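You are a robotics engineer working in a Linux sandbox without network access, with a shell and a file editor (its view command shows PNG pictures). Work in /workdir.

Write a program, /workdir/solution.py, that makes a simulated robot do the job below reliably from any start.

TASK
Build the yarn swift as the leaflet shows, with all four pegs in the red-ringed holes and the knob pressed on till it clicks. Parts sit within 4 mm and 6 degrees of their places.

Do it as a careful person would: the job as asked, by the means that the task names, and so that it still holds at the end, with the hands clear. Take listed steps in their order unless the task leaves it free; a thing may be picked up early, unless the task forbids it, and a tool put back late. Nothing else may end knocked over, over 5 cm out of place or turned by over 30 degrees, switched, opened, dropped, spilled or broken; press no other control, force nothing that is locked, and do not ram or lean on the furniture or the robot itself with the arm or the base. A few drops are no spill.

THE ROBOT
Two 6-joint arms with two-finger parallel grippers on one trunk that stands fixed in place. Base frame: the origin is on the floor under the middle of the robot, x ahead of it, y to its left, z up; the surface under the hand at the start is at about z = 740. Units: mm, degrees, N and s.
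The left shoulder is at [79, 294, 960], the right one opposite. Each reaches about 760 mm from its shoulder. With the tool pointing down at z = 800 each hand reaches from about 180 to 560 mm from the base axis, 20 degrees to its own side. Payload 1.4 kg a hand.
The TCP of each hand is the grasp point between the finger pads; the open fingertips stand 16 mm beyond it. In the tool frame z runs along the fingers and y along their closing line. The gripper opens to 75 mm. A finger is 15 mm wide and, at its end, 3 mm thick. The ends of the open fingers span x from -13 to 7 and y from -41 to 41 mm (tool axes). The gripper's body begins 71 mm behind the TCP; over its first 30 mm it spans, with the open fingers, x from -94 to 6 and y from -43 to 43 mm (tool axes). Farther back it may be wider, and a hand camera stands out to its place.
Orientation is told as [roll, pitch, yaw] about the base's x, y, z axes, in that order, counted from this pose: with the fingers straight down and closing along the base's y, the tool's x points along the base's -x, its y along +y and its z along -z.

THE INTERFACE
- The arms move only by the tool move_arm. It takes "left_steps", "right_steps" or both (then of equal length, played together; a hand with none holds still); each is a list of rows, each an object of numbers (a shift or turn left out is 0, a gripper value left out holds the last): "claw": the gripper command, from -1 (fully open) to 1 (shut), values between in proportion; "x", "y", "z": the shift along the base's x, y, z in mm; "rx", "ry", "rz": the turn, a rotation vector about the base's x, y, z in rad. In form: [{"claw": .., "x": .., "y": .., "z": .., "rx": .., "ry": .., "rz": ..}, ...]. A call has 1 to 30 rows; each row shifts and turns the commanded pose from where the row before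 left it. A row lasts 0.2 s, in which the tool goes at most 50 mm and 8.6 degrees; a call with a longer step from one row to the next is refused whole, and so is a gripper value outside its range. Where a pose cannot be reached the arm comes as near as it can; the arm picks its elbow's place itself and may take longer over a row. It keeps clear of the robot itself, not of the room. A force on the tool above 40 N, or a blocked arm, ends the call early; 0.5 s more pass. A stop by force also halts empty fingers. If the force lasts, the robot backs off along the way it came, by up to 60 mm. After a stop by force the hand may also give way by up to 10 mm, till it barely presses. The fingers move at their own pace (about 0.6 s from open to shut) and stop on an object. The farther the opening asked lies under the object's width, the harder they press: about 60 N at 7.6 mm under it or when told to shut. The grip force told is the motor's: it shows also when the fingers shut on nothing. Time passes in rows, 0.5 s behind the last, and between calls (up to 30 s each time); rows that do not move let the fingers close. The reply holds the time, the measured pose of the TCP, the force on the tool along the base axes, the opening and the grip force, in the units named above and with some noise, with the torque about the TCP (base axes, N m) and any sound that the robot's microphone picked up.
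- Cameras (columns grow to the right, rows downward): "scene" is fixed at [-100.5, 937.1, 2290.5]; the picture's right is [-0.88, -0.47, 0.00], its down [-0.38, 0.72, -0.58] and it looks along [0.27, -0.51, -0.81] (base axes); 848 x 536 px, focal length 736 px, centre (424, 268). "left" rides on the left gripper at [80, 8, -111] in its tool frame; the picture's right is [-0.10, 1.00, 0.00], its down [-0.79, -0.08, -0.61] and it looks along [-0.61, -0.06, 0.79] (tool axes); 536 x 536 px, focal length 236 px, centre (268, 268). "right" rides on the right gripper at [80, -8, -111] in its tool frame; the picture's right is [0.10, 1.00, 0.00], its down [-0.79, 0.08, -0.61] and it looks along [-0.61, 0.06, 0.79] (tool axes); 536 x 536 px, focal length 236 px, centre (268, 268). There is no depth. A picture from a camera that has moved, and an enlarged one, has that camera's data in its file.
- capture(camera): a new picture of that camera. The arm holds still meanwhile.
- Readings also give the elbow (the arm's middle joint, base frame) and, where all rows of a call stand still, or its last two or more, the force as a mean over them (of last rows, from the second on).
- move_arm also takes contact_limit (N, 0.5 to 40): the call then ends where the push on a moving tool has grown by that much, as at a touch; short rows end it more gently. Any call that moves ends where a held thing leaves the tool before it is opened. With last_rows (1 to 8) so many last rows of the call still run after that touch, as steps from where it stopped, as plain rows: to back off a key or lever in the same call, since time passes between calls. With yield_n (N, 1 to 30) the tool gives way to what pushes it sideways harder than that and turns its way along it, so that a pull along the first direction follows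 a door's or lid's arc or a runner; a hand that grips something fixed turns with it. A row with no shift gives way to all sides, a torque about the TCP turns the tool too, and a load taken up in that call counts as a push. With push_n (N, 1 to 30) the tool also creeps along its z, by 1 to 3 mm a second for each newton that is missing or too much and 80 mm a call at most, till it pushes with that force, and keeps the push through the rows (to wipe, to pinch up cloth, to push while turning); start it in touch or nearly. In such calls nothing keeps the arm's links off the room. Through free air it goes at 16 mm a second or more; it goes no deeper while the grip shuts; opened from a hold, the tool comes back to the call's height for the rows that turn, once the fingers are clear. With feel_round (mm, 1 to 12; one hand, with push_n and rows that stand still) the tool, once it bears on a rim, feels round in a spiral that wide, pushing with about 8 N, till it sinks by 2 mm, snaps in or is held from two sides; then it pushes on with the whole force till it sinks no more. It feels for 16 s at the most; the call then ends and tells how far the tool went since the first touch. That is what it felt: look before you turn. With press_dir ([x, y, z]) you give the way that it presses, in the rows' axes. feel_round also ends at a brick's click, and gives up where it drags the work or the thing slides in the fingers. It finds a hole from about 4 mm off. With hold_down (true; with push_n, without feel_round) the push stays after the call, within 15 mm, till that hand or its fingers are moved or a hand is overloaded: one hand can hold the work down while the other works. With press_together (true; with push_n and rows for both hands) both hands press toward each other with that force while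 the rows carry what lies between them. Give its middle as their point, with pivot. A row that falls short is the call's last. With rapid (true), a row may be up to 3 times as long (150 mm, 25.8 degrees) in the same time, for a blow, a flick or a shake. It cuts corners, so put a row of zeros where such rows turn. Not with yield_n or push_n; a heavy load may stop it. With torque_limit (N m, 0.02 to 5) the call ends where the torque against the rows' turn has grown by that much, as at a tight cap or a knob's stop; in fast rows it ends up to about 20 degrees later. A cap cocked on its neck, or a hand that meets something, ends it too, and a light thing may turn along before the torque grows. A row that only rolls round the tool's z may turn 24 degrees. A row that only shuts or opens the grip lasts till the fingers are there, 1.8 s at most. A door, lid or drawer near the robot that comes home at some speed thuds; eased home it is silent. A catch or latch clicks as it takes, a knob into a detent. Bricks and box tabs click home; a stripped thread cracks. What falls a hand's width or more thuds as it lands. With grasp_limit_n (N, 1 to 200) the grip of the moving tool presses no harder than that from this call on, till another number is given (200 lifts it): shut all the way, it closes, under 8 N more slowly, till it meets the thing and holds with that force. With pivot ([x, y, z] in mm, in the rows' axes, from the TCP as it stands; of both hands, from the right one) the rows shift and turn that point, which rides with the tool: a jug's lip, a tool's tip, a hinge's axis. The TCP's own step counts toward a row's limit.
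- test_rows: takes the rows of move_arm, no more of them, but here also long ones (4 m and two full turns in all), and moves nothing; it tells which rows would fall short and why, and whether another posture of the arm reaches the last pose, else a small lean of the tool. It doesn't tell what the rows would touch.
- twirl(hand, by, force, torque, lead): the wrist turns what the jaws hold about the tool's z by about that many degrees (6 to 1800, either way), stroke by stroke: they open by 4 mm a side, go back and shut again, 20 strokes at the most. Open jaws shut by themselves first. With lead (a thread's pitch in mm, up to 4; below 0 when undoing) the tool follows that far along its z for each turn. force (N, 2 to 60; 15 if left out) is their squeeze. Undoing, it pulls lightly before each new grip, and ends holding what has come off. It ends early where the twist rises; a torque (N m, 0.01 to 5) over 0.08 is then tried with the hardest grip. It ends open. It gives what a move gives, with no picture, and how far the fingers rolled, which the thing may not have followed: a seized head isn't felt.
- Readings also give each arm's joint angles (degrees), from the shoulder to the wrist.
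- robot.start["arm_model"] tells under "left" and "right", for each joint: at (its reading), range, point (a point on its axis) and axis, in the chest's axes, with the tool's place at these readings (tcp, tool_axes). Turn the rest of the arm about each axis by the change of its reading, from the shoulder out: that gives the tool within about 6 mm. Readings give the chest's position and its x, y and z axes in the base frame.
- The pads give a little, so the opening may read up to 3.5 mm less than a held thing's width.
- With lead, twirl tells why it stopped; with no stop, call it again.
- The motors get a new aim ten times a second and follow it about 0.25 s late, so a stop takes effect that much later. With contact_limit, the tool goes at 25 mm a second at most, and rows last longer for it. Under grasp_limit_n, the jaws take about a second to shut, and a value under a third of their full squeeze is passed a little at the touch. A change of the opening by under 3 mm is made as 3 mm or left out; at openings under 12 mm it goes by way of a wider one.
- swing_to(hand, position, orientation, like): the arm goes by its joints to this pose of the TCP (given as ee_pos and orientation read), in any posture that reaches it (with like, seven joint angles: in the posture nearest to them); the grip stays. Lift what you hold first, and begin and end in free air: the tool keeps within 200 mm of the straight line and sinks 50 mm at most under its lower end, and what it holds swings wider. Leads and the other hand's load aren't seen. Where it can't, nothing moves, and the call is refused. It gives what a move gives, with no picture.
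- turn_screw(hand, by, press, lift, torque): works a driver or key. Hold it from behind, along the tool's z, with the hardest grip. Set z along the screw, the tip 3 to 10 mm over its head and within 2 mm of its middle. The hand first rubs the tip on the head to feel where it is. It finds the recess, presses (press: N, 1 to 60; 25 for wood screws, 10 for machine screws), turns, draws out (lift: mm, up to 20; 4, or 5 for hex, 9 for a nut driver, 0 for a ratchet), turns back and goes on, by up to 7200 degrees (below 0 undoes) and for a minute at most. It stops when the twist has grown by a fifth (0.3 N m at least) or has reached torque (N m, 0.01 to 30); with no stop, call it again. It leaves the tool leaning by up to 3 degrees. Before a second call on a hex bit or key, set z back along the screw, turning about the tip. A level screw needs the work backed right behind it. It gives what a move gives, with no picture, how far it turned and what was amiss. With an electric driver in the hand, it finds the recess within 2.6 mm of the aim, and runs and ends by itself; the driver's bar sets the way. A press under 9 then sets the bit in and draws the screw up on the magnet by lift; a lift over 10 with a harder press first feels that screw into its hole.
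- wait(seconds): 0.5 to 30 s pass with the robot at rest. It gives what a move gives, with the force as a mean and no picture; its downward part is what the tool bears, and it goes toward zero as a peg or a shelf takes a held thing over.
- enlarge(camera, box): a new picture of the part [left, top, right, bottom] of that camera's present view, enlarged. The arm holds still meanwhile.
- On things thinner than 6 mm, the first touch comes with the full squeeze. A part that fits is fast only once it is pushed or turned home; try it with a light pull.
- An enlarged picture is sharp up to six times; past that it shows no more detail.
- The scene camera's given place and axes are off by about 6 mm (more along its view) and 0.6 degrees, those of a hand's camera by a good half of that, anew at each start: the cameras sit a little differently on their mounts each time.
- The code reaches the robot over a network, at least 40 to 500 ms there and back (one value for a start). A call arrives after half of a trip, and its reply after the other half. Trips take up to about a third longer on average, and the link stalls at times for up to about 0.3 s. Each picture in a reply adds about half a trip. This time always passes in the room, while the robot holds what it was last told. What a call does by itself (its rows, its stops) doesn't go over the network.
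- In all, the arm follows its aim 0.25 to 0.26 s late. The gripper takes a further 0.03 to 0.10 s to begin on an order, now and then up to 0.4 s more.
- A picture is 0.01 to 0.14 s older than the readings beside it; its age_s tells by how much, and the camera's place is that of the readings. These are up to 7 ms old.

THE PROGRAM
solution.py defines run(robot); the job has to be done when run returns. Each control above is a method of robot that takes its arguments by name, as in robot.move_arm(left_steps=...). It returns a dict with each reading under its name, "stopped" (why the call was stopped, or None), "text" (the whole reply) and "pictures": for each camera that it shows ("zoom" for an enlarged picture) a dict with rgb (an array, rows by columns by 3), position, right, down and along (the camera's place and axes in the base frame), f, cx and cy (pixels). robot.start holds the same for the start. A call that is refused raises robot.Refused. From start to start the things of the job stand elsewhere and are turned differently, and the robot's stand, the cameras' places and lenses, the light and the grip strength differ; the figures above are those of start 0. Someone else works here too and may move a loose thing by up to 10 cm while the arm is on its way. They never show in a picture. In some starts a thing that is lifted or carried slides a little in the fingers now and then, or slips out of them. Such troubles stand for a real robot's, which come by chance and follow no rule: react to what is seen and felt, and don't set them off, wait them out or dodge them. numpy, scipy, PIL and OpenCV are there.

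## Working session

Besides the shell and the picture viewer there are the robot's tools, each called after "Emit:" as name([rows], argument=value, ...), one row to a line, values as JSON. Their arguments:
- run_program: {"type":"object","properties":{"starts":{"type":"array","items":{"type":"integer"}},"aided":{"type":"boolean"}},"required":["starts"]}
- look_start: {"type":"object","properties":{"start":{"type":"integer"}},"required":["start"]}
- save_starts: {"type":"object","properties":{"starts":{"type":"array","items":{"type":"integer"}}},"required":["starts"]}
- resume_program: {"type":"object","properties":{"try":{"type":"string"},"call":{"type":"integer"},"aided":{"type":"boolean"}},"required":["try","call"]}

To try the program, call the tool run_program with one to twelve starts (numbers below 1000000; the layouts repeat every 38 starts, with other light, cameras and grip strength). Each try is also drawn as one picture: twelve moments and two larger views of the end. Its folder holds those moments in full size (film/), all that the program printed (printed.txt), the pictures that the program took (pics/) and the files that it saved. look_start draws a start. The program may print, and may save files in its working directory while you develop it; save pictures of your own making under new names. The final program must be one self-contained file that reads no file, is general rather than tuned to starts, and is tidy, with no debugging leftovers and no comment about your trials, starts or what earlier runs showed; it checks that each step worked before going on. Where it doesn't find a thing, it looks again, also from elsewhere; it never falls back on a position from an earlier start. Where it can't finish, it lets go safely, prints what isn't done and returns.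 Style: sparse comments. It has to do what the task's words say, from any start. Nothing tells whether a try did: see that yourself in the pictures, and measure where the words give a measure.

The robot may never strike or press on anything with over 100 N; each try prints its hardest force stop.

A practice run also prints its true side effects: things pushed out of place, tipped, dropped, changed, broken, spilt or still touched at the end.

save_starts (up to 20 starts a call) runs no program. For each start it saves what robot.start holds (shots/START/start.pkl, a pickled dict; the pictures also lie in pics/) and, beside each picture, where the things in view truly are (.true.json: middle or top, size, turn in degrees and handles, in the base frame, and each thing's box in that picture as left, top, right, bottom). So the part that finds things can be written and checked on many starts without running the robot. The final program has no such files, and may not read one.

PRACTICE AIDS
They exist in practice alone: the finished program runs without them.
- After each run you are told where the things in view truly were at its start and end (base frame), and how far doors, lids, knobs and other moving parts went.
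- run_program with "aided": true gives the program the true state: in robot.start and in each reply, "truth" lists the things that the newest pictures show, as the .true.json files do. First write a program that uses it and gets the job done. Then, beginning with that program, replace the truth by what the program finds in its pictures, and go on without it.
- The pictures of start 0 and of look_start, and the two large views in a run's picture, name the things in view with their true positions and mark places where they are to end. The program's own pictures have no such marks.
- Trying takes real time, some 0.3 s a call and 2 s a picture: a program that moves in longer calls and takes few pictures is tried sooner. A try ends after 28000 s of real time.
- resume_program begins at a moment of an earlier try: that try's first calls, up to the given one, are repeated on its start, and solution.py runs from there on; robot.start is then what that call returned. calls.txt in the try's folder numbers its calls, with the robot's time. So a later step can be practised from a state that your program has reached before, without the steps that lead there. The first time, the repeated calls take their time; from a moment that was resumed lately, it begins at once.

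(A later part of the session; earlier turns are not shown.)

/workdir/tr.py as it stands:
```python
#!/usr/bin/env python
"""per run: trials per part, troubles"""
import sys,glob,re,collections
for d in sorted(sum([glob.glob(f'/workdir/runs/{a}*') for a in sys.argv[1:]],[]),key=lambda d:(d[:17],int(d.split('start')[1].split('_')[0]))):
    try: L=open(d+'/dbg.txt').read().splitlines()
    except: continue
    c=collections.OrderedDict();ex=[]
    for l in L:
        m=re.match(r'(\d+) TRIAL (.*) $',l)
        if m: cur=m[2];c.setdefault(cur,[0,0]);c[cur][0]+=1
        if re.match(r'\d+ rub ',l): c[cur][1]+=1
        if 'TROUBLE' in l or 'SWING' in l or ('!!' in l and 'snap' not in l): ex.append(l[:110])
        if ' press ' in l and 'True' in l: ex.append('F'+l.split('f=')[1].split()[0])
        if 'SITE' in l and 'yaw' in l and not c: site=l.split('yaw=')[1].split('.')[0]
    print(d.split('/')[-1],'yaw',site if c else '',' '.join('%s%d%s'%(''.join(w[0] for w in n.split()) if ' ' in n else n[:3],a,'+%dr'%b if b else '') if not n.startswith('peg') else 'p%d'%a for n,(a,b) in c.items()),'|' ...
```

Emit:
run_program(starts=[17,4,9,23,24,25,57,58])

```text
start 17: the program ran to its end; ended at 1076 s after 540 calls; force stops 0; side effects: none; picture: runs/021_start17/film.png
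truly, at the start (base frame, mm): lower swift foot middle [499.0, -97.0, 758.0], turned -113.0 degrees; upper swift foot middle [427.0, 213.0, 758.0], turned -90.0 degrees; swift spindle middle [506.0, -407.0, 795.0], turned -90.0 degrees; swift riser middle [543.0, 191.0, 761.0], turned -12.0 degrees; bearing ring middle [624.0, 62.0, 750.0], turned -31.0 degrees; lower swift arm middle [333.0, 127.0, 755.0], turned -88.0 degrees; upper swift arm middle [356.0, -336.0, 755.0], turned -90.0 degrees; swift peg middle [506.0, -307.0, 805.0], turned -90.0 degrees; swift peg middle [506.0, -357.0, 805.0], turned -90.0 degrees; swift peg middle [507.0, -457.0, 805.0], turned -90.0 degrees; swift peg middle [507.0, -507.0, 805.0], turned -90.0 degrees; swift knob middle [600.0, 187.0, 757.0], turned -169.0 degrees; blue project board middle [484.0, -97.0, 743.0], turned -90.0 degrees; peg block middle [506.0, -407.0, 756.0], turned -90.0 degrees
truly, at the end (base frame, mm): lower swift foot middle [415.0, -18.0, 758.0], turned -59.0 degrees; upper swift foot middle [415.0, -18.0, 758.0], turned -149.0 degrees; swift riser middle [416.0, -19.0, 785.0], turned -29.0 degrees; lower swift arm middle [416.0, -19.0, 817.0], turned 166.0 degrees; upper swift arm middle [417.0, -20.0, 817.0], turned 75.0 degrees; swift peg middle [456.0, 131.0, 865.0], turned -30.0 degrees; swift peg middle [566.0, -58.0, 865.0], turned -29.0 degrees; swift peg middle [267.0, 19.0, 865.0], turned -44.0 degrees; swift peg middle [378.0, -170.0, 865.0], turned -74.0 degrees; swift knob middle [417.0, -19.0, 840.0], turned -154.0 degrees; peg block middle [506.0, -407.0, 756.0], turned -89.0 degrees
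The swift is built.
calls 541 time 1075.8 cpu 98

start 4: the program ran to its end; ended at 792 s after 393 calls; force stops 0; side effects: none; picture: runs/021_start4/film.png
truly, at the start (base frame, mm): lower swift foot middle [569.0, -6.0, 758.0], turned -46.0 degrees; upper swift foot middle [424.0, 321.0, 758.0], turned -90.0 degrees; swift spindle middle [503.0, -298.0, 795.0], turned -90.0 degrees; swift riser middle [589.0, 392.0, 761.0], turned 77.0 degrees; bearing ring middle [601.0, 236.0, 750.0], turned -38.0 degrees; lower swift arm middle [349.0, 249.0, 755.0], turned -90.0 degrees; upper swift arm middle [378.0, -341.0, 755.0], turned 107.0 degrees; swift peg middle [502.0, -198.0, 805.0], turned -90.0 degrees; swift peg middle [503.0, -248.0, 805.0], turned -90.0 degrees; swift peg middle [503.0, -348.0, 805.0], turned -90.0 degrees; swift peg middle [504.0, -398.0, 805.0], turned -90.0 degrees; swift knob middle [520.0, 310.0, 757.0], turned -93.0 degrees; blue project board middle [481.0, 11.0, 743.0], turned -90.0 degrees; peg block middle [503.0, -298.0, 756.0], turned -90.0 degrees
truly, at the end (base frame, mm): lower swift foot middle [416.0, -55.0, 758.0], turned -90.0 degrees; upper swift foot middle [417.0, -55.0, 758.0], turned 0.0 degrees; swift riser middle [417.0, -55.0, 785.0], turned 62.0 degrees; lower swift arm middle [419.0, -55.0, 817.0], turned -44.0 degrees; upper swift arm middle [419.0, -55.0, 817.0], turned -134.0 degrees; swift peg middle [527.0, 56.0, 864.0], turned -59.0 degrees; swift peg middle [529.0, -164.0, 865.0], turned -44.0 degrees; swift peg middle [308.0, 53.0, 865.0], turned -15.0 degrees; swift peg middle [311.0, -165.0, 865.0], turned -60.0 degrees; swift knob middle [418.0, -55.0, 840.0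], turned 175.0 degrees; peg block middle [503.0, -298.0, 756.0], turned -90.0 degrees
The swift is built.
calls 394 time 792.1 cpu 82

start 9: the program ran to its end; ended at 722 s after 438 calls; force stops 0; side effects: none; picture: runs/021_start9/film.png
truly, at the start (base frame, mm): lower swift foot middle [508.0, 175.0, 758.0], turned -165.0 degrees; upper swift foot middle [595.0, 414.0, 758.0], turned -33.0 degrees; swift spindle middle [498.0, -221.0, 795.0], turned -90.0 degrees; swift riser middle [482.0, 540.0, 761.0], turned -17.0 degrees; bearing ring middle [421.0, 85.0, 750.0], turned 135.0 degrees; lower swift arm middle [347.0, 327.0, 755.0], turned -90.0 degrees; upper swift arm middle [610.0, -110.0, 755.0], turned -85.0 degrees; swift peg middle [498.0, -121.0, 805.0], turned -90.0 degrees; swift peg middle [498.0, -171.0, 805.0], turned -90.0 degrees; swift peg middle [498.0, -271.0, 805.0], turned -90.0 degrees; swift peg middle [498.0, -321.0, 805.0], turned -90.0 degrees; swift knob middle [455.0, 287.0, 757.0], turned -40.0 degrees; blue project board middle [478.0, 89.0, 743.0], turned -90.0 degrees; peg block middle [498.0, -221.0, 756.0], turned -90.0 degrees
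truly, at the end (base frame, mm): lower swift foot middle [386.0, -37.0, 758.0], turned 115.0 degrees; upper swift foot middle [386.0, -36.0, 758.0], turned 25.0 degrees; swift riser middle [387.0, -37.0, 785.0], turned -49.0 degrees; lower swift arm middle [387.0, -37.0, 817.0], turned 161.0 degrees; upper swift arm middle [387.0, -37.0, 817.0], turned -110.0 degrees; swift peg middle [534.0, -88.0, 865.0], turned -110.0 degrees; swift peg middle [439.0, 108.0, 865.0], turned -65.0 degrees; swift peg middle [241.0, 13.0, 865.0], turned -93.0 degrees; swift peg middle [334.0, -183.0, 865.0], turned -64.0 degrees; swift knob middle [387.0, -37.0, 840.0], turned -90.0 degrees; peg block middle [498.0, -221.0, 756.0], turned -89.0 degrees
The swift is built.
calls 439 time 721.8 cpu 91

start 23: the program ran to its end; ended at 1015 s after 478 calls; force stops 0; side effects: none; picture: runs/021_start23/film.png
truly, at the start (base frame, mm): lower swift foot middle [424.0, -111.0, 758.0], turned 18.0 degrees; upper swift foot middle [317.0, 409.0, 758.0], turned -94.0 degrees; swift spindle middle [401.0, -330.0, 795.0], turned -90.0 degrees; swift riser middle [387.0, 275.0, 761.0], turned -171.0 degrees; bearing ring middle [478.0, 266.0, 750.0], turned 151.0 degrees; lower swift arm middle [205.0, 301.0, 755.0], turned -93.0 degrees; upper swift arm middle [231.0, -167.0, 755.0], turned 90.0 degrees; swift peg middle [401.0, -230.0, 805.0], turned -90.0 degrees; swift peg middle [401.0, -280.0, 805.0], turned -90.0 degrees; swift peg middle [401.0, -380.0, 805.0], turned -90.0 degrees; swift peg middle [401.0, -430.0, 805.0], turned -90.0 degrees; swift knob middle [274.0, 185.0, 757.0], turned 150.0 degrees; peg block middle [401.0, -330.0, 756.0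], turned -90.0 degrees; blue project board middle [381.0, -20.0, 743.0], turned -90.0 degrees
truly, at the end (base frame, mm): lower swift foot middle [384.0, -18.0, 758.0], turned 99.0 degrees; upper swift foot middle [384.0, -18.0, 758.0], turned -171.0 degrees; swift spindle middle [384.0, -18.0, 795.0], turned -70.0 degrees; swift riser middle [384.0, -18.0, 785.0], turned 139.0 degrees; bearing ring middle [383.0, -18.0, 804.0], turned 26.0 degrees; lower swift arm middle [205.0, 301.0, 755.0], turned -93.0 degrees; upper swift arm middle [231.0, -167.0, 755.0], turned 90.0 degrees; swift peg middle [401.0, -230.0, 805.0], turned -90.0 degrees; swift peg middle [401.0, -280.0, 805.0], turned -90.0 degrees; swift peg middle [401.0, -380.0, 805.0], turned -90.0 degrees; swift peg middle [401.0, -430.0, 805.0], turned -90.0 degrees; swift knob middle [274.0, 185.0, 757.0], turned 150.0 degrees; peg block middle [401.0, -330.0, 756.0], turned -90.0 degrees
Trouble: the left arm stopped short: stopped in row 7 (left hand): the held thing left the tool; the commanded pose is now the measured one
Trouble: the left arm stopped short: out of reach
Trouble: the left arm stopped short: out of reach
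Trouble: the left arm stopped short: out of reach
Trouble: the left arm stopped short: out of reach
Trouble: the left arm stopped short: out of reach
Trouble: the left arm stopped short: out of reach
Trouble: the left arm stopped short: out of reach
Trouble: the left arm stopped short: out of reach
Trouble: the left arm stopped short: out of reach
Trouble: the left arm stopped short: out of reach
Trouble: the right arm stopped short: out of reach
Not done: lower arm, upper arm, peg 1, peg 2, peg 3, peg 4, knob
calls 479 time 1014.6 cpu 121

start 24: the program ran to its end; ended at 693 s after 401 calls; force stops 0; side effects: none; picture: runs/021_start24/film.png
truly, at the start (base frame, mm): lower swift foot middle [420.0, -37.0, 758.0], turned 170.0 degrees; upper swift foot middle [371.0, 311.0, 758.0], turned 93.0 degrees; swift spindle middle [404.0, -387.0, 795.0], turned -90.0 degrees; swift riser middle [533.0, 170.0, 761.0], turned -87.0 degrees; bearing ring middle [464.0, 202.0, 750.0], turned 77.0 degrees; lower swift arm middle [254.0, 161.0, 755.0], turned -90.0 degrees; upper swift arm middle [258.0, -469.0, 755.0], turned 86.0 degrees; swift peg middle [404.0, -287.0, 805.0], turned -90.0 degrees; swift peg middle [404.0, -337.0, 805.0], turned -90.0 degrees; swift peg middle [404.0, -437.0, 805.0], turned -90.0 degrees; swift peg middle [404.0, -487.0, 805.0], turned -90.0 degrees; swift knob middle [513.0, 315.0, 757.0], turned -157.0 degrees; peg block middle [404.0, -387.0, 756.0], turned -90.0 degrees; blue project board middle [384.0, -77.0, 743.0], turned -90.0 degrees
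truly, at the end (base frame, mm): lower swift foot middle [401.0, -20.0, 758.0], turned 155.0 degrees; upper swift foot middle [401.0, -20.0, 758.0], turned -115.0 degrees; swift riser middle [400.0, -19.0, 785.0], turned -21.0 degrees; lower swift arm middle [400.0, -19.0, 817.0], turned 22.0 degrees; upper swift arm middle [399.0, -19.0, 817.0], turned -68.0 degrees; swift peg middle [544.0, 39.0, 865.0], turned -38.0 degrees; swift peg middle [342.0, 125.0, 865.0], turned -39.0 degrees; swift peg middle [456.0, -163.0, 865.0], turned -24.0 degrees; swift peg middle [256.0, -77.0, 865.0], turned -24.0 degrees; swift knob middle [400.0, -19.0, 840.0], turned -107.0 degrees; peg block middle [406.0, -387.0, 756.0], turned -91.0 degrees
The swift is built.
calls 402 time 693.3 cpu 78

start 25: the program ran to its end; ended at 681 s after 415 calls; force stops 0; side effects: none; picture: runs/021_start25/film.png
truly, at the start (base frame, mm): lower swift foot middle [423.0, -64.0, 758.0], turned -89.0 degrees; upper swift foot middle [357.0, 367.0, 758.0], turned -93.0 degrees; swift spindle middle [407.0, -375.0, 795.0], turned -89.0 degrees; swift riser middle [482.0, 58.0, 761.0], turned -124.0 degrees; bearing ring middle [333.0, -59.0, 750.0], turned 100.0 degrees; lower swift arm middle [252.0, 154.0, 755.0], turned -89.0 degrees; upper swift arm middle [263.0, -320.0, 755.0], turned 75.0 degrees; swift peg middle [405.0, -275.0, 805.0], turned -89.0 degrees; swift peg middle [406.0, -325.0, 805.0], turned -89.0 degrees; swift peg middle [407.0, -425.0, 805.0], turned -89.0 degrees; swift peg middle [408.0, -475.0, 805.0], turned -89.0 degrees; swift knob middle [444.0, 392.0, 757.0], turned -179.0 degrees; peg block middle [407.0, -375.0, 756.0],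 turned -89.0 degrees; blue project board middle [383.0, -65.0, 743.0], turned -89.0 degrees
truly, at the end (base frame, mm): lower swift foot middle [400.0, -21.0, 758.0], turned 161.0 degrees; upper swift foot middle [400.0, -21.0, 758.0], turned 71.0 degrees; swift riser middle [400.0, -20.0, 785.0], turned -174.0 degrees; lower swift arm middle [399.0, -20.0, 817.0], turned 27.0 degrees; upper swift arm middle [399.0, -20.0, 817.0], turned 116.0 degrees; swift peg middle [330.0, 119.0, 865.0], turned -34.0 degrees; swift peg middle [468.0, -159.0, 865.0], turned -19.0 degrees; swift peg middle [261.0, -91.0, 865.0], turned -33.0 degrees; swift knob middle [399.0, -20.0, 840.0], turned 176.0 degrees; peg block middle [407.0, -375.0, 756.0], turned -89.0 degrees
The swift is built.
calls 416 time 681.0 cpu 86

start 57: the program ran to its end; ended at 790 s after 460 calls; force stops 0; side effects: none; picture: runs/021_start57/film.png
truly, at the start (base frame, mm): lower swift foot middle [521.0, 76.0, 758.0], turned 127.0 degrees; upper swift foot middle [510.0, 556.0, 757.0], turned 124.0 degrees; swift spindle middle [451.0, -230.0, 795.0], turned -90.0 degrees; swift riser middle [362.0, 207.0, 761.0], turned 114.0 degrees; bearing ring middle [583.0, 397.0, 750.0], turned -10.0 degrees; lower swift arm middle [260.0, 336.0, 755.0], turned -86.0 degrees; upper swift arm middle [386.0, -177.0, 755.0], turned -91.0 degrees; swift peg middle [451.0, -130.0, 805.0], turned -90.0 degrees; swift peg middle [451.0, -180.0, 805.0], turned -90.0 degrees; swift peg middle [451.0, -280.0, 805.0], turned -90.0 degrees; swift peg middle [451.0, -330.0, 805.0], turned -90.0 degrees; swift knob middle [569.0, 255.0, 757.0], turned 177.0 degrees; peg block middle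 [451.0, -230.0, 756.0], turned -90.0 degrees; blue project board middle [431.0, 80.0, 743.0], turned -90.0 degrees
truly, at the end (base frame, mm): lower swift foot middle [397.0, 21.0, 758.0], turned 135.0 degrees; upper swift foot middle [397.0, 21.0, 758.0], turned 45.0 degrees; swift riser middle [396.0, 20.0, 785.0], turned 143.0 degrees; lower swift arm middle [396.0, 20.0, 817.0], turned 0.0 degrees; upper swift arm middle [395.0, 20.0, 817.0], turned -90.0 degrees; swift peg middle [551.0, 21.0, 865.0], turned -105.0 degrees; swift peg middle [396.0, 175.0, 865.0], turned -45.0 degrees; swift peg middle [395.0, -135.0, 865.0], turned -75.0 degrees; swift peg middle [241.0, 19.0, 865.0], turned -45.0 degrees; swift knob middle [396.0, 20.0, 840.0], turned -168.0 degrees; peg block middle [451.0, -230.0, 756.0], turned -90.0 degrees
Trouble: the lower foot is not where it was
The swift is built.
calls 461 time 789.5 cpu 109

start 58: the program ran to its end; ended at 794 s after 447 calls; force stops 0; side effects: none; picture: runs/021_start58/film.png
truly, at the start (base frame, mm): lower swift foot middle [405.0, 24.0, 758.0], turned 104.0 degrees; upper swift foot middle [400.0, 378.0, 758.0], turned -94.0 degrees; swift spindle middle [457.0, -242.0, 795.0], turned -90.0 degrees; swift riser middle [522.0, 462.0, 761.0], turned -176.0 degrees; bearing ring middle [490.0, 407.0, 750.0], turned 83.0 degrees; lower swift arm middle [317.0, 395.0, 755.0], turned -92.0 degrees; upper swift arm middle [307.0, -170.0, 755.0], turned -90.0 degrees; swift peg middle [457.0, -142.0, 805.0], turned -90.0 degrees; swift peg middle [457.0, -192.0, 805.0], turned -90.0 degrees; swift peg middle [456.0, -292.0, 805.0], turned -90.0 degrees; swift peg middle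 [456.0, -342.0, 805.0], turned -90.0 degrees; swift knob middle [577.0, 134.0, 757.0], turned -44.0 degrees; blue project board middle [437.0, 68.0, 743.0], turned -90.0 degrees; peg block middle [457.0, -242.0, 756.0], turned -90.0 degrees
truly, at the end (base frame, mm): lower swift foot middle [399.0, 81.0, 758.0], turned 79.0 degrees; upper swift foot middle [400.0, 81.0, 758.0], turned 169.0 degrees; swift riser middle [400.0, 82.0, 785.0], turned -142.0 degrees; lower swift arm middle [400.0, 81.0, 817.0], turned 124.0 degrees; upper swift arm middle [400.0, 82.0, 817.0], turned -146.0 degrees; swift peg middle [528.0, 169.0, 865.0], turned -115.0 degrees; swift peg middle [314.0, 211.0, 865.0], turned -41.0 degrees; swift peg middle [486.0, -48.0, 865.0], turned -42.0 degrees; swift peg middle [271.0, -5.0, 865.0], turned -41.0 degrees; swift knob middle [400.0, 82.0, 840.0], turned -10.0 degrees; peg block middle [457.0, -242.0, 756.0], turned -91.0 degrees
The swift is built.
calls 448 time 794.1 cpu 83
```

```bash
cd /workdir && wc -l src/*.py && python tr.py 021 | head -60
```

```text
    96 src/10_geom.py
   171 src/20_kin.py
   120 src/30_grid.py
   194 src/40_shapes.py
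   107 src/45_find.py
   282 src/50_arm.py
   342 src/60_plan.py
   247 src/70_hands.py
   304 src/80_fit.py
   202 src/85_job.py
     8 src/90_run.py
  2073 total
021_start4 yaw 90 uf1 spi1 ris1 rin1 la1 ua1+2r p1 p1 p1 p1 kno1 | F18
021_start9 yaw 115 uf1 spi1 ris1 rin1 la1+5r ua1+2r p1 p1 p1 p1 kno1 | F14
021_start17 yaw 120 uf1 spi1 ris1 rin1 la1 ua6 p1 p1 p1 p1 kno1 | F14
021_start23 yaw 100 uf1 spi1 ris1 rin1 | 147 !! text=left joints allow a turn about the tool's z of: [50.0, -190.0] | stopped in row 7 (left hand): the | 147 TROUBLE e=the left arm stopped short: stopped in row 7 (left hand): the held thing left the tool; the comm | 205 !! text=left hand out of reach, approached as far as the arm can: row 3 (row 3: the arm would meet the rob | 205 TROUBLE e=the left arm stopped short: out of reach | 231 !! text=left hand out of reach, approached as far as the arm can: row 26 (row 26: the arm would meet the r | 231 TROUBLE e=the left arm stopped short: out of reach
021_start24 yaw 155 uf1 spi1 ris1 rin1 la1 ua1+3r p1 p1 p1 p1 kno1 | F14
021_start25 yaw 160 uf1 spi1 ris1 rin1 la1+3r ua1 p2 p1 p1 p1 kno1 | F14
021_start57 yaw 135 uf1 spi1 ris1 rin1 la1 ua1+5r p1 p1 p1 p1 kno1 | 43 TROUBLE e=the lower foot is not where it was | F14
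021_start58 yaw 80 uf1 spi2 ris1 rin1 la1+1r ua1 p1 p1 p1 p1 kno1 | F14
```

```bash
cd /workdir && cat src/50_arm.py
```

```text
STICK = np.array([.33, 1.35, .92, .75, .6, .62]) * DEG
STICK_PER_NM = np.array([0, .075, 0, 0, 0, 0]) * DEG
RUN_UP = np.array([0, 0, 0, 3.4, 1.7, 1.7]) * DEG
STIFFNESS = np.array([80e3, 80e3, 80e3, 10e3, 10e3, 10e3])
PLAY = .12 * DEG
FINGER = np.array([[4.9, .2, 15.7], [-6.1, -.2, 13.6], [6.1, 2.5, 15.2], [6.2, 7.5, -12.5], [6.3, 20, -42.6],
                   [-30.4, .7, -13.7]])
FINGER_EDGES = [(0, 1), (0, 2), (2, 3), (3, 4), (1, 5)]
FINGER_HULLS = [[(5, 0, 16), (-5.5, 0, 16), (5, 2.6, 16), (-5.5, 2.6, 16), (6, 8, -12), (-29, 8, -12), (6, 0, -12),
                 (-29, 0, -12)],
                [(6, 8, -12), (-29, 8, -12), (6, 0, -12), (-29, 0, -12), (6, 1, -66), (6, 27, -58), (6, 27, -71),
                 (-94, 1, -66), (-94, 27, -66), (-55, 1, -36)]]


def on_both_fingers(points, opening):
    return np.array([np.multiply(points, [1, s, 1]) + [0, s * opening / 2, 0] for s in (1, -1)])


def picture_pose(picture):
    return pose(orthonormal(np.array([picture[k] for k in ('right', 'down', 'along')]).T), picture['position'])


def tool_pose(p, yaw=0., lean=0.):
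    """Fingers down at p, turned by yaw and leaning ahead by lean."""
    return pose(rz(yaw) @ rot(np.multiply.outer(lean, [0, -DEG, 0])) @ DOWN, p)


def blend(A, B, s):
    d = gap(B, A) * np.asarray(s, float)[:, None]
    return pose(rot(d[:, 3:]) @ A[:3, :3], A[:3, 3] + d[:, :3])


class Arm:
    def __init__(self, rig, hand):
        self.rig, self.hand, self.cal, self.chain = rig, hand, rig.cal, rig.cal.chains[hand]
        self.eye = nominal_mount(hand)
        self.q, self.way = self.chain.zero, np.zeros(6)
        self.fix, self.fixed_at = np.zeros(6), self.q
        self.read(rig.robot.start)
        self.aim = self.q.copy()
        self.bias, self.stick = np.zeros(6), STICK.copy()
        self.trail, self.nudges = STICK.copy(), np.zeros(6)
        self.holds, self.grip, self.shunned = None, None, []

    def read(self, reply):
        h = self.hand
        R = Rotation.from_euler('xyz', reply[h + '_orientation'], degrees=True).as_matrix() @ DOWN
        told = np.array(reply[h + '_joint angles'])[JOINTS] * DEG
        M, J = self.chain.jacobian(told)
        w = np.r_[[1 / .1] * 3, [1 / (.05 * DEG)] * 3] ** 2
        e = gap(pose(R, reply[h + '_ee_pos']), M)
        q = told + np.linalg.solve(J.T @ (J * w[:, None]) + np.eye(6) / (.04 * DEG) ** 2, J.T @ (w * e))
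        self.way = np.clip(self.way + (q - self.q) / PLAY, -1, 1)
        self.q, self.opening = q, reply[h + '_opening']

    def correction(self, q):
        return self.fix * np.exp(-(np.abs(q - self.fixed_at).max(-1, keepdims=True) / (20 * DEG)) ** 2)

    def camera(self, q=None):
        q = self.q if q is None else q
        return self.cal.camera(self.hand, q + self.correction(q), self.way)

    def tool(self, q=None):
        return self.camera(q) @ inv(self.eye)

    def joints(self, M):
        """Motor angles that put the tool at M."""
        q = self.cal.motors(self.hand, M @ self.eye, self.way)[0]
        return self.chain.within(q - self.correction(q), 1.5)

    def links(self, q=None):
        return self.cal.links(self.hand, self.camera(q))[0]

    def leeway(self, M):
        """For the tool at M: the links' angles, and the least spare and slack that they and the motors have."""
        links, spare = self.cal.links(self.hand, M @ self.eye)
        motors, left = self.cal.motors(self.hand, M @ self.eye, self.way)
        return links, np.minimum(spare, left), np.minimum(self.chain.slack(links), self.chain.slack(motors))

    def shoulder(self):
        return apply(inv(self.cal.board()), self.chain.point[0])

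    def lever(self, point):
        """How the joints shift a point that rides with the tool, and how they turn it."""
        board = self.cal.board()
        _, axes, points = self.chain.frames(self.links())
        axes, points = axes @ board[:3, :3], apply(inv(board), points)
        return np.r_[np.cross(axes, point - points).T, axes.T]

    def send(self, aims, claw=None, **options):
        aims = self.chain.within(np.array(aims), .4)
        poses, rows = self.chain.fk(np.vstack([self.aim, aims])), []
        for d in gap(poses[1:], poses[:-1]):
            n = int(max(norm(d[:3]) / 48, norm(d[3:]) / .145)) + 1
            rows += [dict(zip(('x', 'y', 'z', 'rx', 'ry', 'rz'), (d / n).tolist()))] * n
        if claw is not None:
            rows = [dict(row, claw=float(np.clip(1 - claw / 37.5, -1, 1))) for row in rows]
        self.aim = aims[-1]
        for i in range(0, len(rows), 30):
            reply = self.rig.call('move_arm', **{self.hand + '_steps': rows[i:i + 30]}, **options)
            if reply['stopped'] or 'out of reach' in reply['text']:
                self.aim = self.q
                raise Failed(f'the {self.hand} arm stopped short: {reply["stopped"] or "out of reach"}')
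        return reply

    def rest(self):
        """Takes the strain off the joints by an absolute command, since a long sum of rows drifts."""
        self.bias = self.bias / 2
        aim = self.chain.within(self.q + self.lead(0), .4)
        M = self.chain.fk(aim)
        angles = Rotation.from_matrix(M[:3, :3] @ DOWN).as_euler('xyz', degrees=True)
        before = self.q
        try:
            self.rig.call('swing_to', hand=self.hand, position=M[:3, 3].tolist(), orientation=angles.tolist(),
                          like=np.insert(aim / DEG, 2, 0).tolist())
            self.aim = aim
        except self.rig.robot.Refused as e:
            dbg('!! refused', None, e=str(e))
            self.send([aim])
        dbg('rest', None, moved=(self.q - before) / DEG, bias=self.bias / DEG, stick=self.stick / DEG)

    def lead(self, way, q=None):
        """How far the command has to run ahead of joints that move this way, against friction and the load."""
        q, sag = self.q if q is None else q, 0
        if self.holds:
            M, axes, points = self.chain.frames(q)
            sag = np.cross(axes, (M @ self.grip)[:3, 3] - points)[:, 2] * SHAPES[self.holds].weight / STIFFNESS
        return self.bias + way * (self.stick + STICK_PER_NM * (self.chain.gravity(q) - 11.5)) + sag

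    def learn(self, way, before):
        """Learns the friction from where the joints that were to slide came to rest."""
        sign = np.round(way)
        slid = (self.q - before) * sign > .1 * DEG
        miss = np.where(slid, self.aim - self.q - self.lead(way), sign * .25 * DEG) * (sign != 0)
        self.bias = np.clip(self.bias + .35 * miss, -DEG, DEG)
        self.stick = np.clip(self.stick + .12 * miss * sign, .6 * STICK, 1.5 * STICK)

    def follow(self, qs, speed, claw=None, free=True):
        """Runs along a path of joint angles, easing in and out."""
        qs = np.vstack([self.q, qs])
        poses = self.chain.fk(qs)
        d = gap(poses[1:], poses[:-1])
        bend = self.links(qs)[:, 2] - self.chain.straight
        elbow = np.abs(np.diff(bend)) / np.sin(np.minimum(bend[1:], np.pi / 2))
        run = np.r_[0, np.cumsum(np.max([norm(d[:, :3], axis=1), 300 * norm(d[:, 3:], axis=1), speed * 1.6 * elbow], 0) + 1e-6)]
        t = np.linspace(0, 1, int(1.35 * run[-1] / (speed / 5)) + 3)
        s = run[-1] * (t - .35 * np.sin(2 * np.pi * t) / (2 * np.pi))
        qs = np.stack([np.interp(s, run, column) for column in qs.T], 1)
        way, aims = np.zeros(6), []
        for k in range(1, len(qs)):
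            step = qs[min(k + 1, len(qs) - 1)] - qs[max(k - 2, 0)]
            way = np.clip(way + step / (.25 * DEG), -1, 1)
            aims.append(qs[k] + self.lead(way, qs[k]))
        self.send(aims + aims[-1:], claw)
        late = qs[-min(4, len(qs))]
        if free:
            self.learn(np.where(np.abs(qs[-1] - late) > .7 * DEG, way, 0), late)
        if run[-1] > 100:
            self.trail, self.nudges = (self.trail + self.stick) / 2, np.zeros(6)

    def eased(self, poses, slack):
        """Motor angles for the poses, with the tool leaning outward as far as it takes to keep this slack."""
        outward = unit((poses[-1, :3, 3] - self.shoulder()) * [1, 1, 0])
        leans = rot(np.outer(np.arange(0, 40, 1.5) * DEG, np.cross(outward, UP)))
        leaned = pose(leans @ poses[:, None, :3, :3], poses[:, None, :3, 3])
        return self.joints(leaned[np.arange(len(poses)), (self.leeway(leaned)[2].T >= slack).argmax(0)])

    def line(self, start, goal, slack=0.):
        n = int(norm(gap(goal, start) * [1, 1, 1, 300, 300, 300]) / 12) + 2
        first = self.leeway(start)[2] - .1
        return self.eased(blend(start, goal, np.linspace(0, 1, n)), np.minimum(first + np.arange(n) * slack / 4, slack))

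    def move(self, *goals, speed=90, free=True):
        self.follow(np.concatenate([self.line(a, b)[1:] for a, b in zip((self.tool(),) + goals, goals)]), speed, None, free)

    def slide(self, change, moving, run_up=.45, free=True):
        """Turns the chosen joints by change; small turns stick, so they are made with a run-up."""
        way, rest = np.sign(change) * moving, self.q + self.lead(0)
        back = np.where(np.abs(change) < .35 * DEG, run_up * DEG, 0) * np.abs(way)
        first = self.q - way * back + self.lead(np.where(back > 0, -way, .7 * way))
        last = np.where(moving, self.q + change + self.lead(way), rest)
        before = self.q - way * back
        self.send([first] * (1 + back.any()) + [(first + last) / 2, last, last])
        if free:
            self.learn(way, before)

    def nudge(self, change, moving):
        """Turns wrist joints by a little, always from the same side so that they come to rest alike."""
        rest, goal = self.q + self.lead(0), self.q + change
        last = rest + change + self.trail
        run_up = RUN_UP * self.rig.random.uniform(.85, 1.3, 6)
        self.send([np.where(moving, last - run_up * back, rest) for back in (1, 1, .5, 0, 0, .3)])
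        self.bias = np.clip(self.bias - np.where(moving, 0, self.q - goal + change), -DEG, DEG)
        self.nudges += moving
        self.trail += moving * np.clip(goal - self.q, -.5 * DEG, .5 * DEG) / (.3 + np.clip(self.nudges, 1, 3))

    def strain(self, point, force):
        """How far the command has to run ahead of the joints to push with this force at the point."""
        return force @ self.lever(point)[:3] / STIFFNESS

    def rub(self, M, point, way, distance, force):
        """Bears towards the tool pose M and meanwhile pushes the point along way, to overcome force and go on by distance."""
        bearing, push = self.joints(M), self.strain(point, way)
        push *= force + distance / (way @ self.lever(point)[:3] @ push)
        on = np.clip((bearing - self.q + push * [0, 0, 0, 1, 1, 0]) / (.25 * DEG), -1, 1)
        ramp = np.r_[0, 0, np.linspace(.15, 1, 9), 1, 1]
        self.send([bearing + push * s + self.lead(on) for s in ramp])

    def relax(self):
        self.send(np.linspace(self.aim, self.q + self.lead(0), 4)[1:])

    def settle(self, M, within=1.5, tries=3):
        """Brings all joints near their angles for M."""
        for _ in range(tries):
            change = self.joints(M) - self.q
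            moving = np.abs(change) * np.maximum(norm(self.lever(M[:3, 3])[:3], axis=0), 170) > within
            if not moving.any():
                break
            self.slide(change, moving)

    def claw(self, opening):
        return self.send([self.aim], opening)

    def screens(self, camera):
        T = camera @ inv(self.eye)
        solids = [hull(P) for points in FINGER_HULLS for P in on_both_fingers(points, self.opening)]
        return [placed(solid, T) for solid in solids + [box((-96, -48, -250), (12, 48, -68))]]

    def held(self):
        return self.tool() @ self.grip

    def look(self, at=None, span=None):
        """A picture, enlarged to span mm round the point at, and placed by the board's grid."""
        view = self.rig.picture(self.hand, self.camera(), at, span)
        placed_view, first = view, len(self.cal.views[self.hand]) < 3
        if not view.locate(first) and at is not None:
            placed_view = self.rig.picture(self.hand, self.camera())
            placed_view.locate(first)
        if placed_view.info is not None:
            view.C, view.info = placed_view.C, placed_view.info
            self.cal.learn(self.hand, self.q, self.way, view.C, view.info)
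            self.fix, self.fixed_at = self.cal.motors(self.hand, view.C, self.way)[0] - self.q, self.q
        view.screens = self.screens(view.C)
        return view

    def find_fingers(self, views):
        """Measures where the camera sits on the hand, from pictures that show the fingers."""
        fingers = Shape('grey', lines=on_both_fingers(FINGER, self.opening)[:, FINGER_EDGES].reshape(-1, 2, 3))
        own = [View(view.picture, self.cal.mount(self.hand), self.hand) for view in views]
        starts = [flat(0, 0, 0)] + [flat(*d) for d in np.r_[np.eye(3), -np.eye(3)] * 4]
        best = max((fit(fingers, M, [4, 4, 5, .35, .35, .35], own, reach=4) for M in starts), key=lambda f: f.support)
        self.eye = inv(best.M) @ self.cal.mount(self.hand)
        dbg('fingers', None, support=best.support, off=best.M[:3, 3])
        for view in views:
            view.screens = self.screens(view.C)


class Rig:
    def __init__(self, robot, board):
        self.robot, self.random = robot, np.random.default_rng(0)
        self.cal = Calibration({h: Chain(robot.start, h) for h in HANDS}, board)
        self.arms = {h: Arm(self, h) for h in HANDS}

    def call(self, name, **arguments):
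        reply = getattr(self.robot, name)(**arguments)
        for arm in self.arms.values():
            if arm.hand + '_ee_pos' in reply:
                arm.read(reply)
        return reply

    def picture(self, camera, C, at=None, span=None):
        whole = View(self.robot.start['pictures'][camera], C, camera)
        rows = whole.size[1]
        half = rows if at is None else max(rows / 12, span / 2 * whole.f / max(whole.depth(np.asarray(at)), 1))
        if half > .45 * rows:
            return View(self.call('capture', camera=camera)['pictures'][camera], C, camera)
        half = np.round(half * whole.size / rows)
        mid = np.round(np.clip(whole.project(at), half, whole.size - half))
        frame = [int(b) for b in np.r_[mid - half, mid + half]]
        return View(self.call('enlarge', camera=camera, box=frame)['pictures']['zoom'], C, camera)
```

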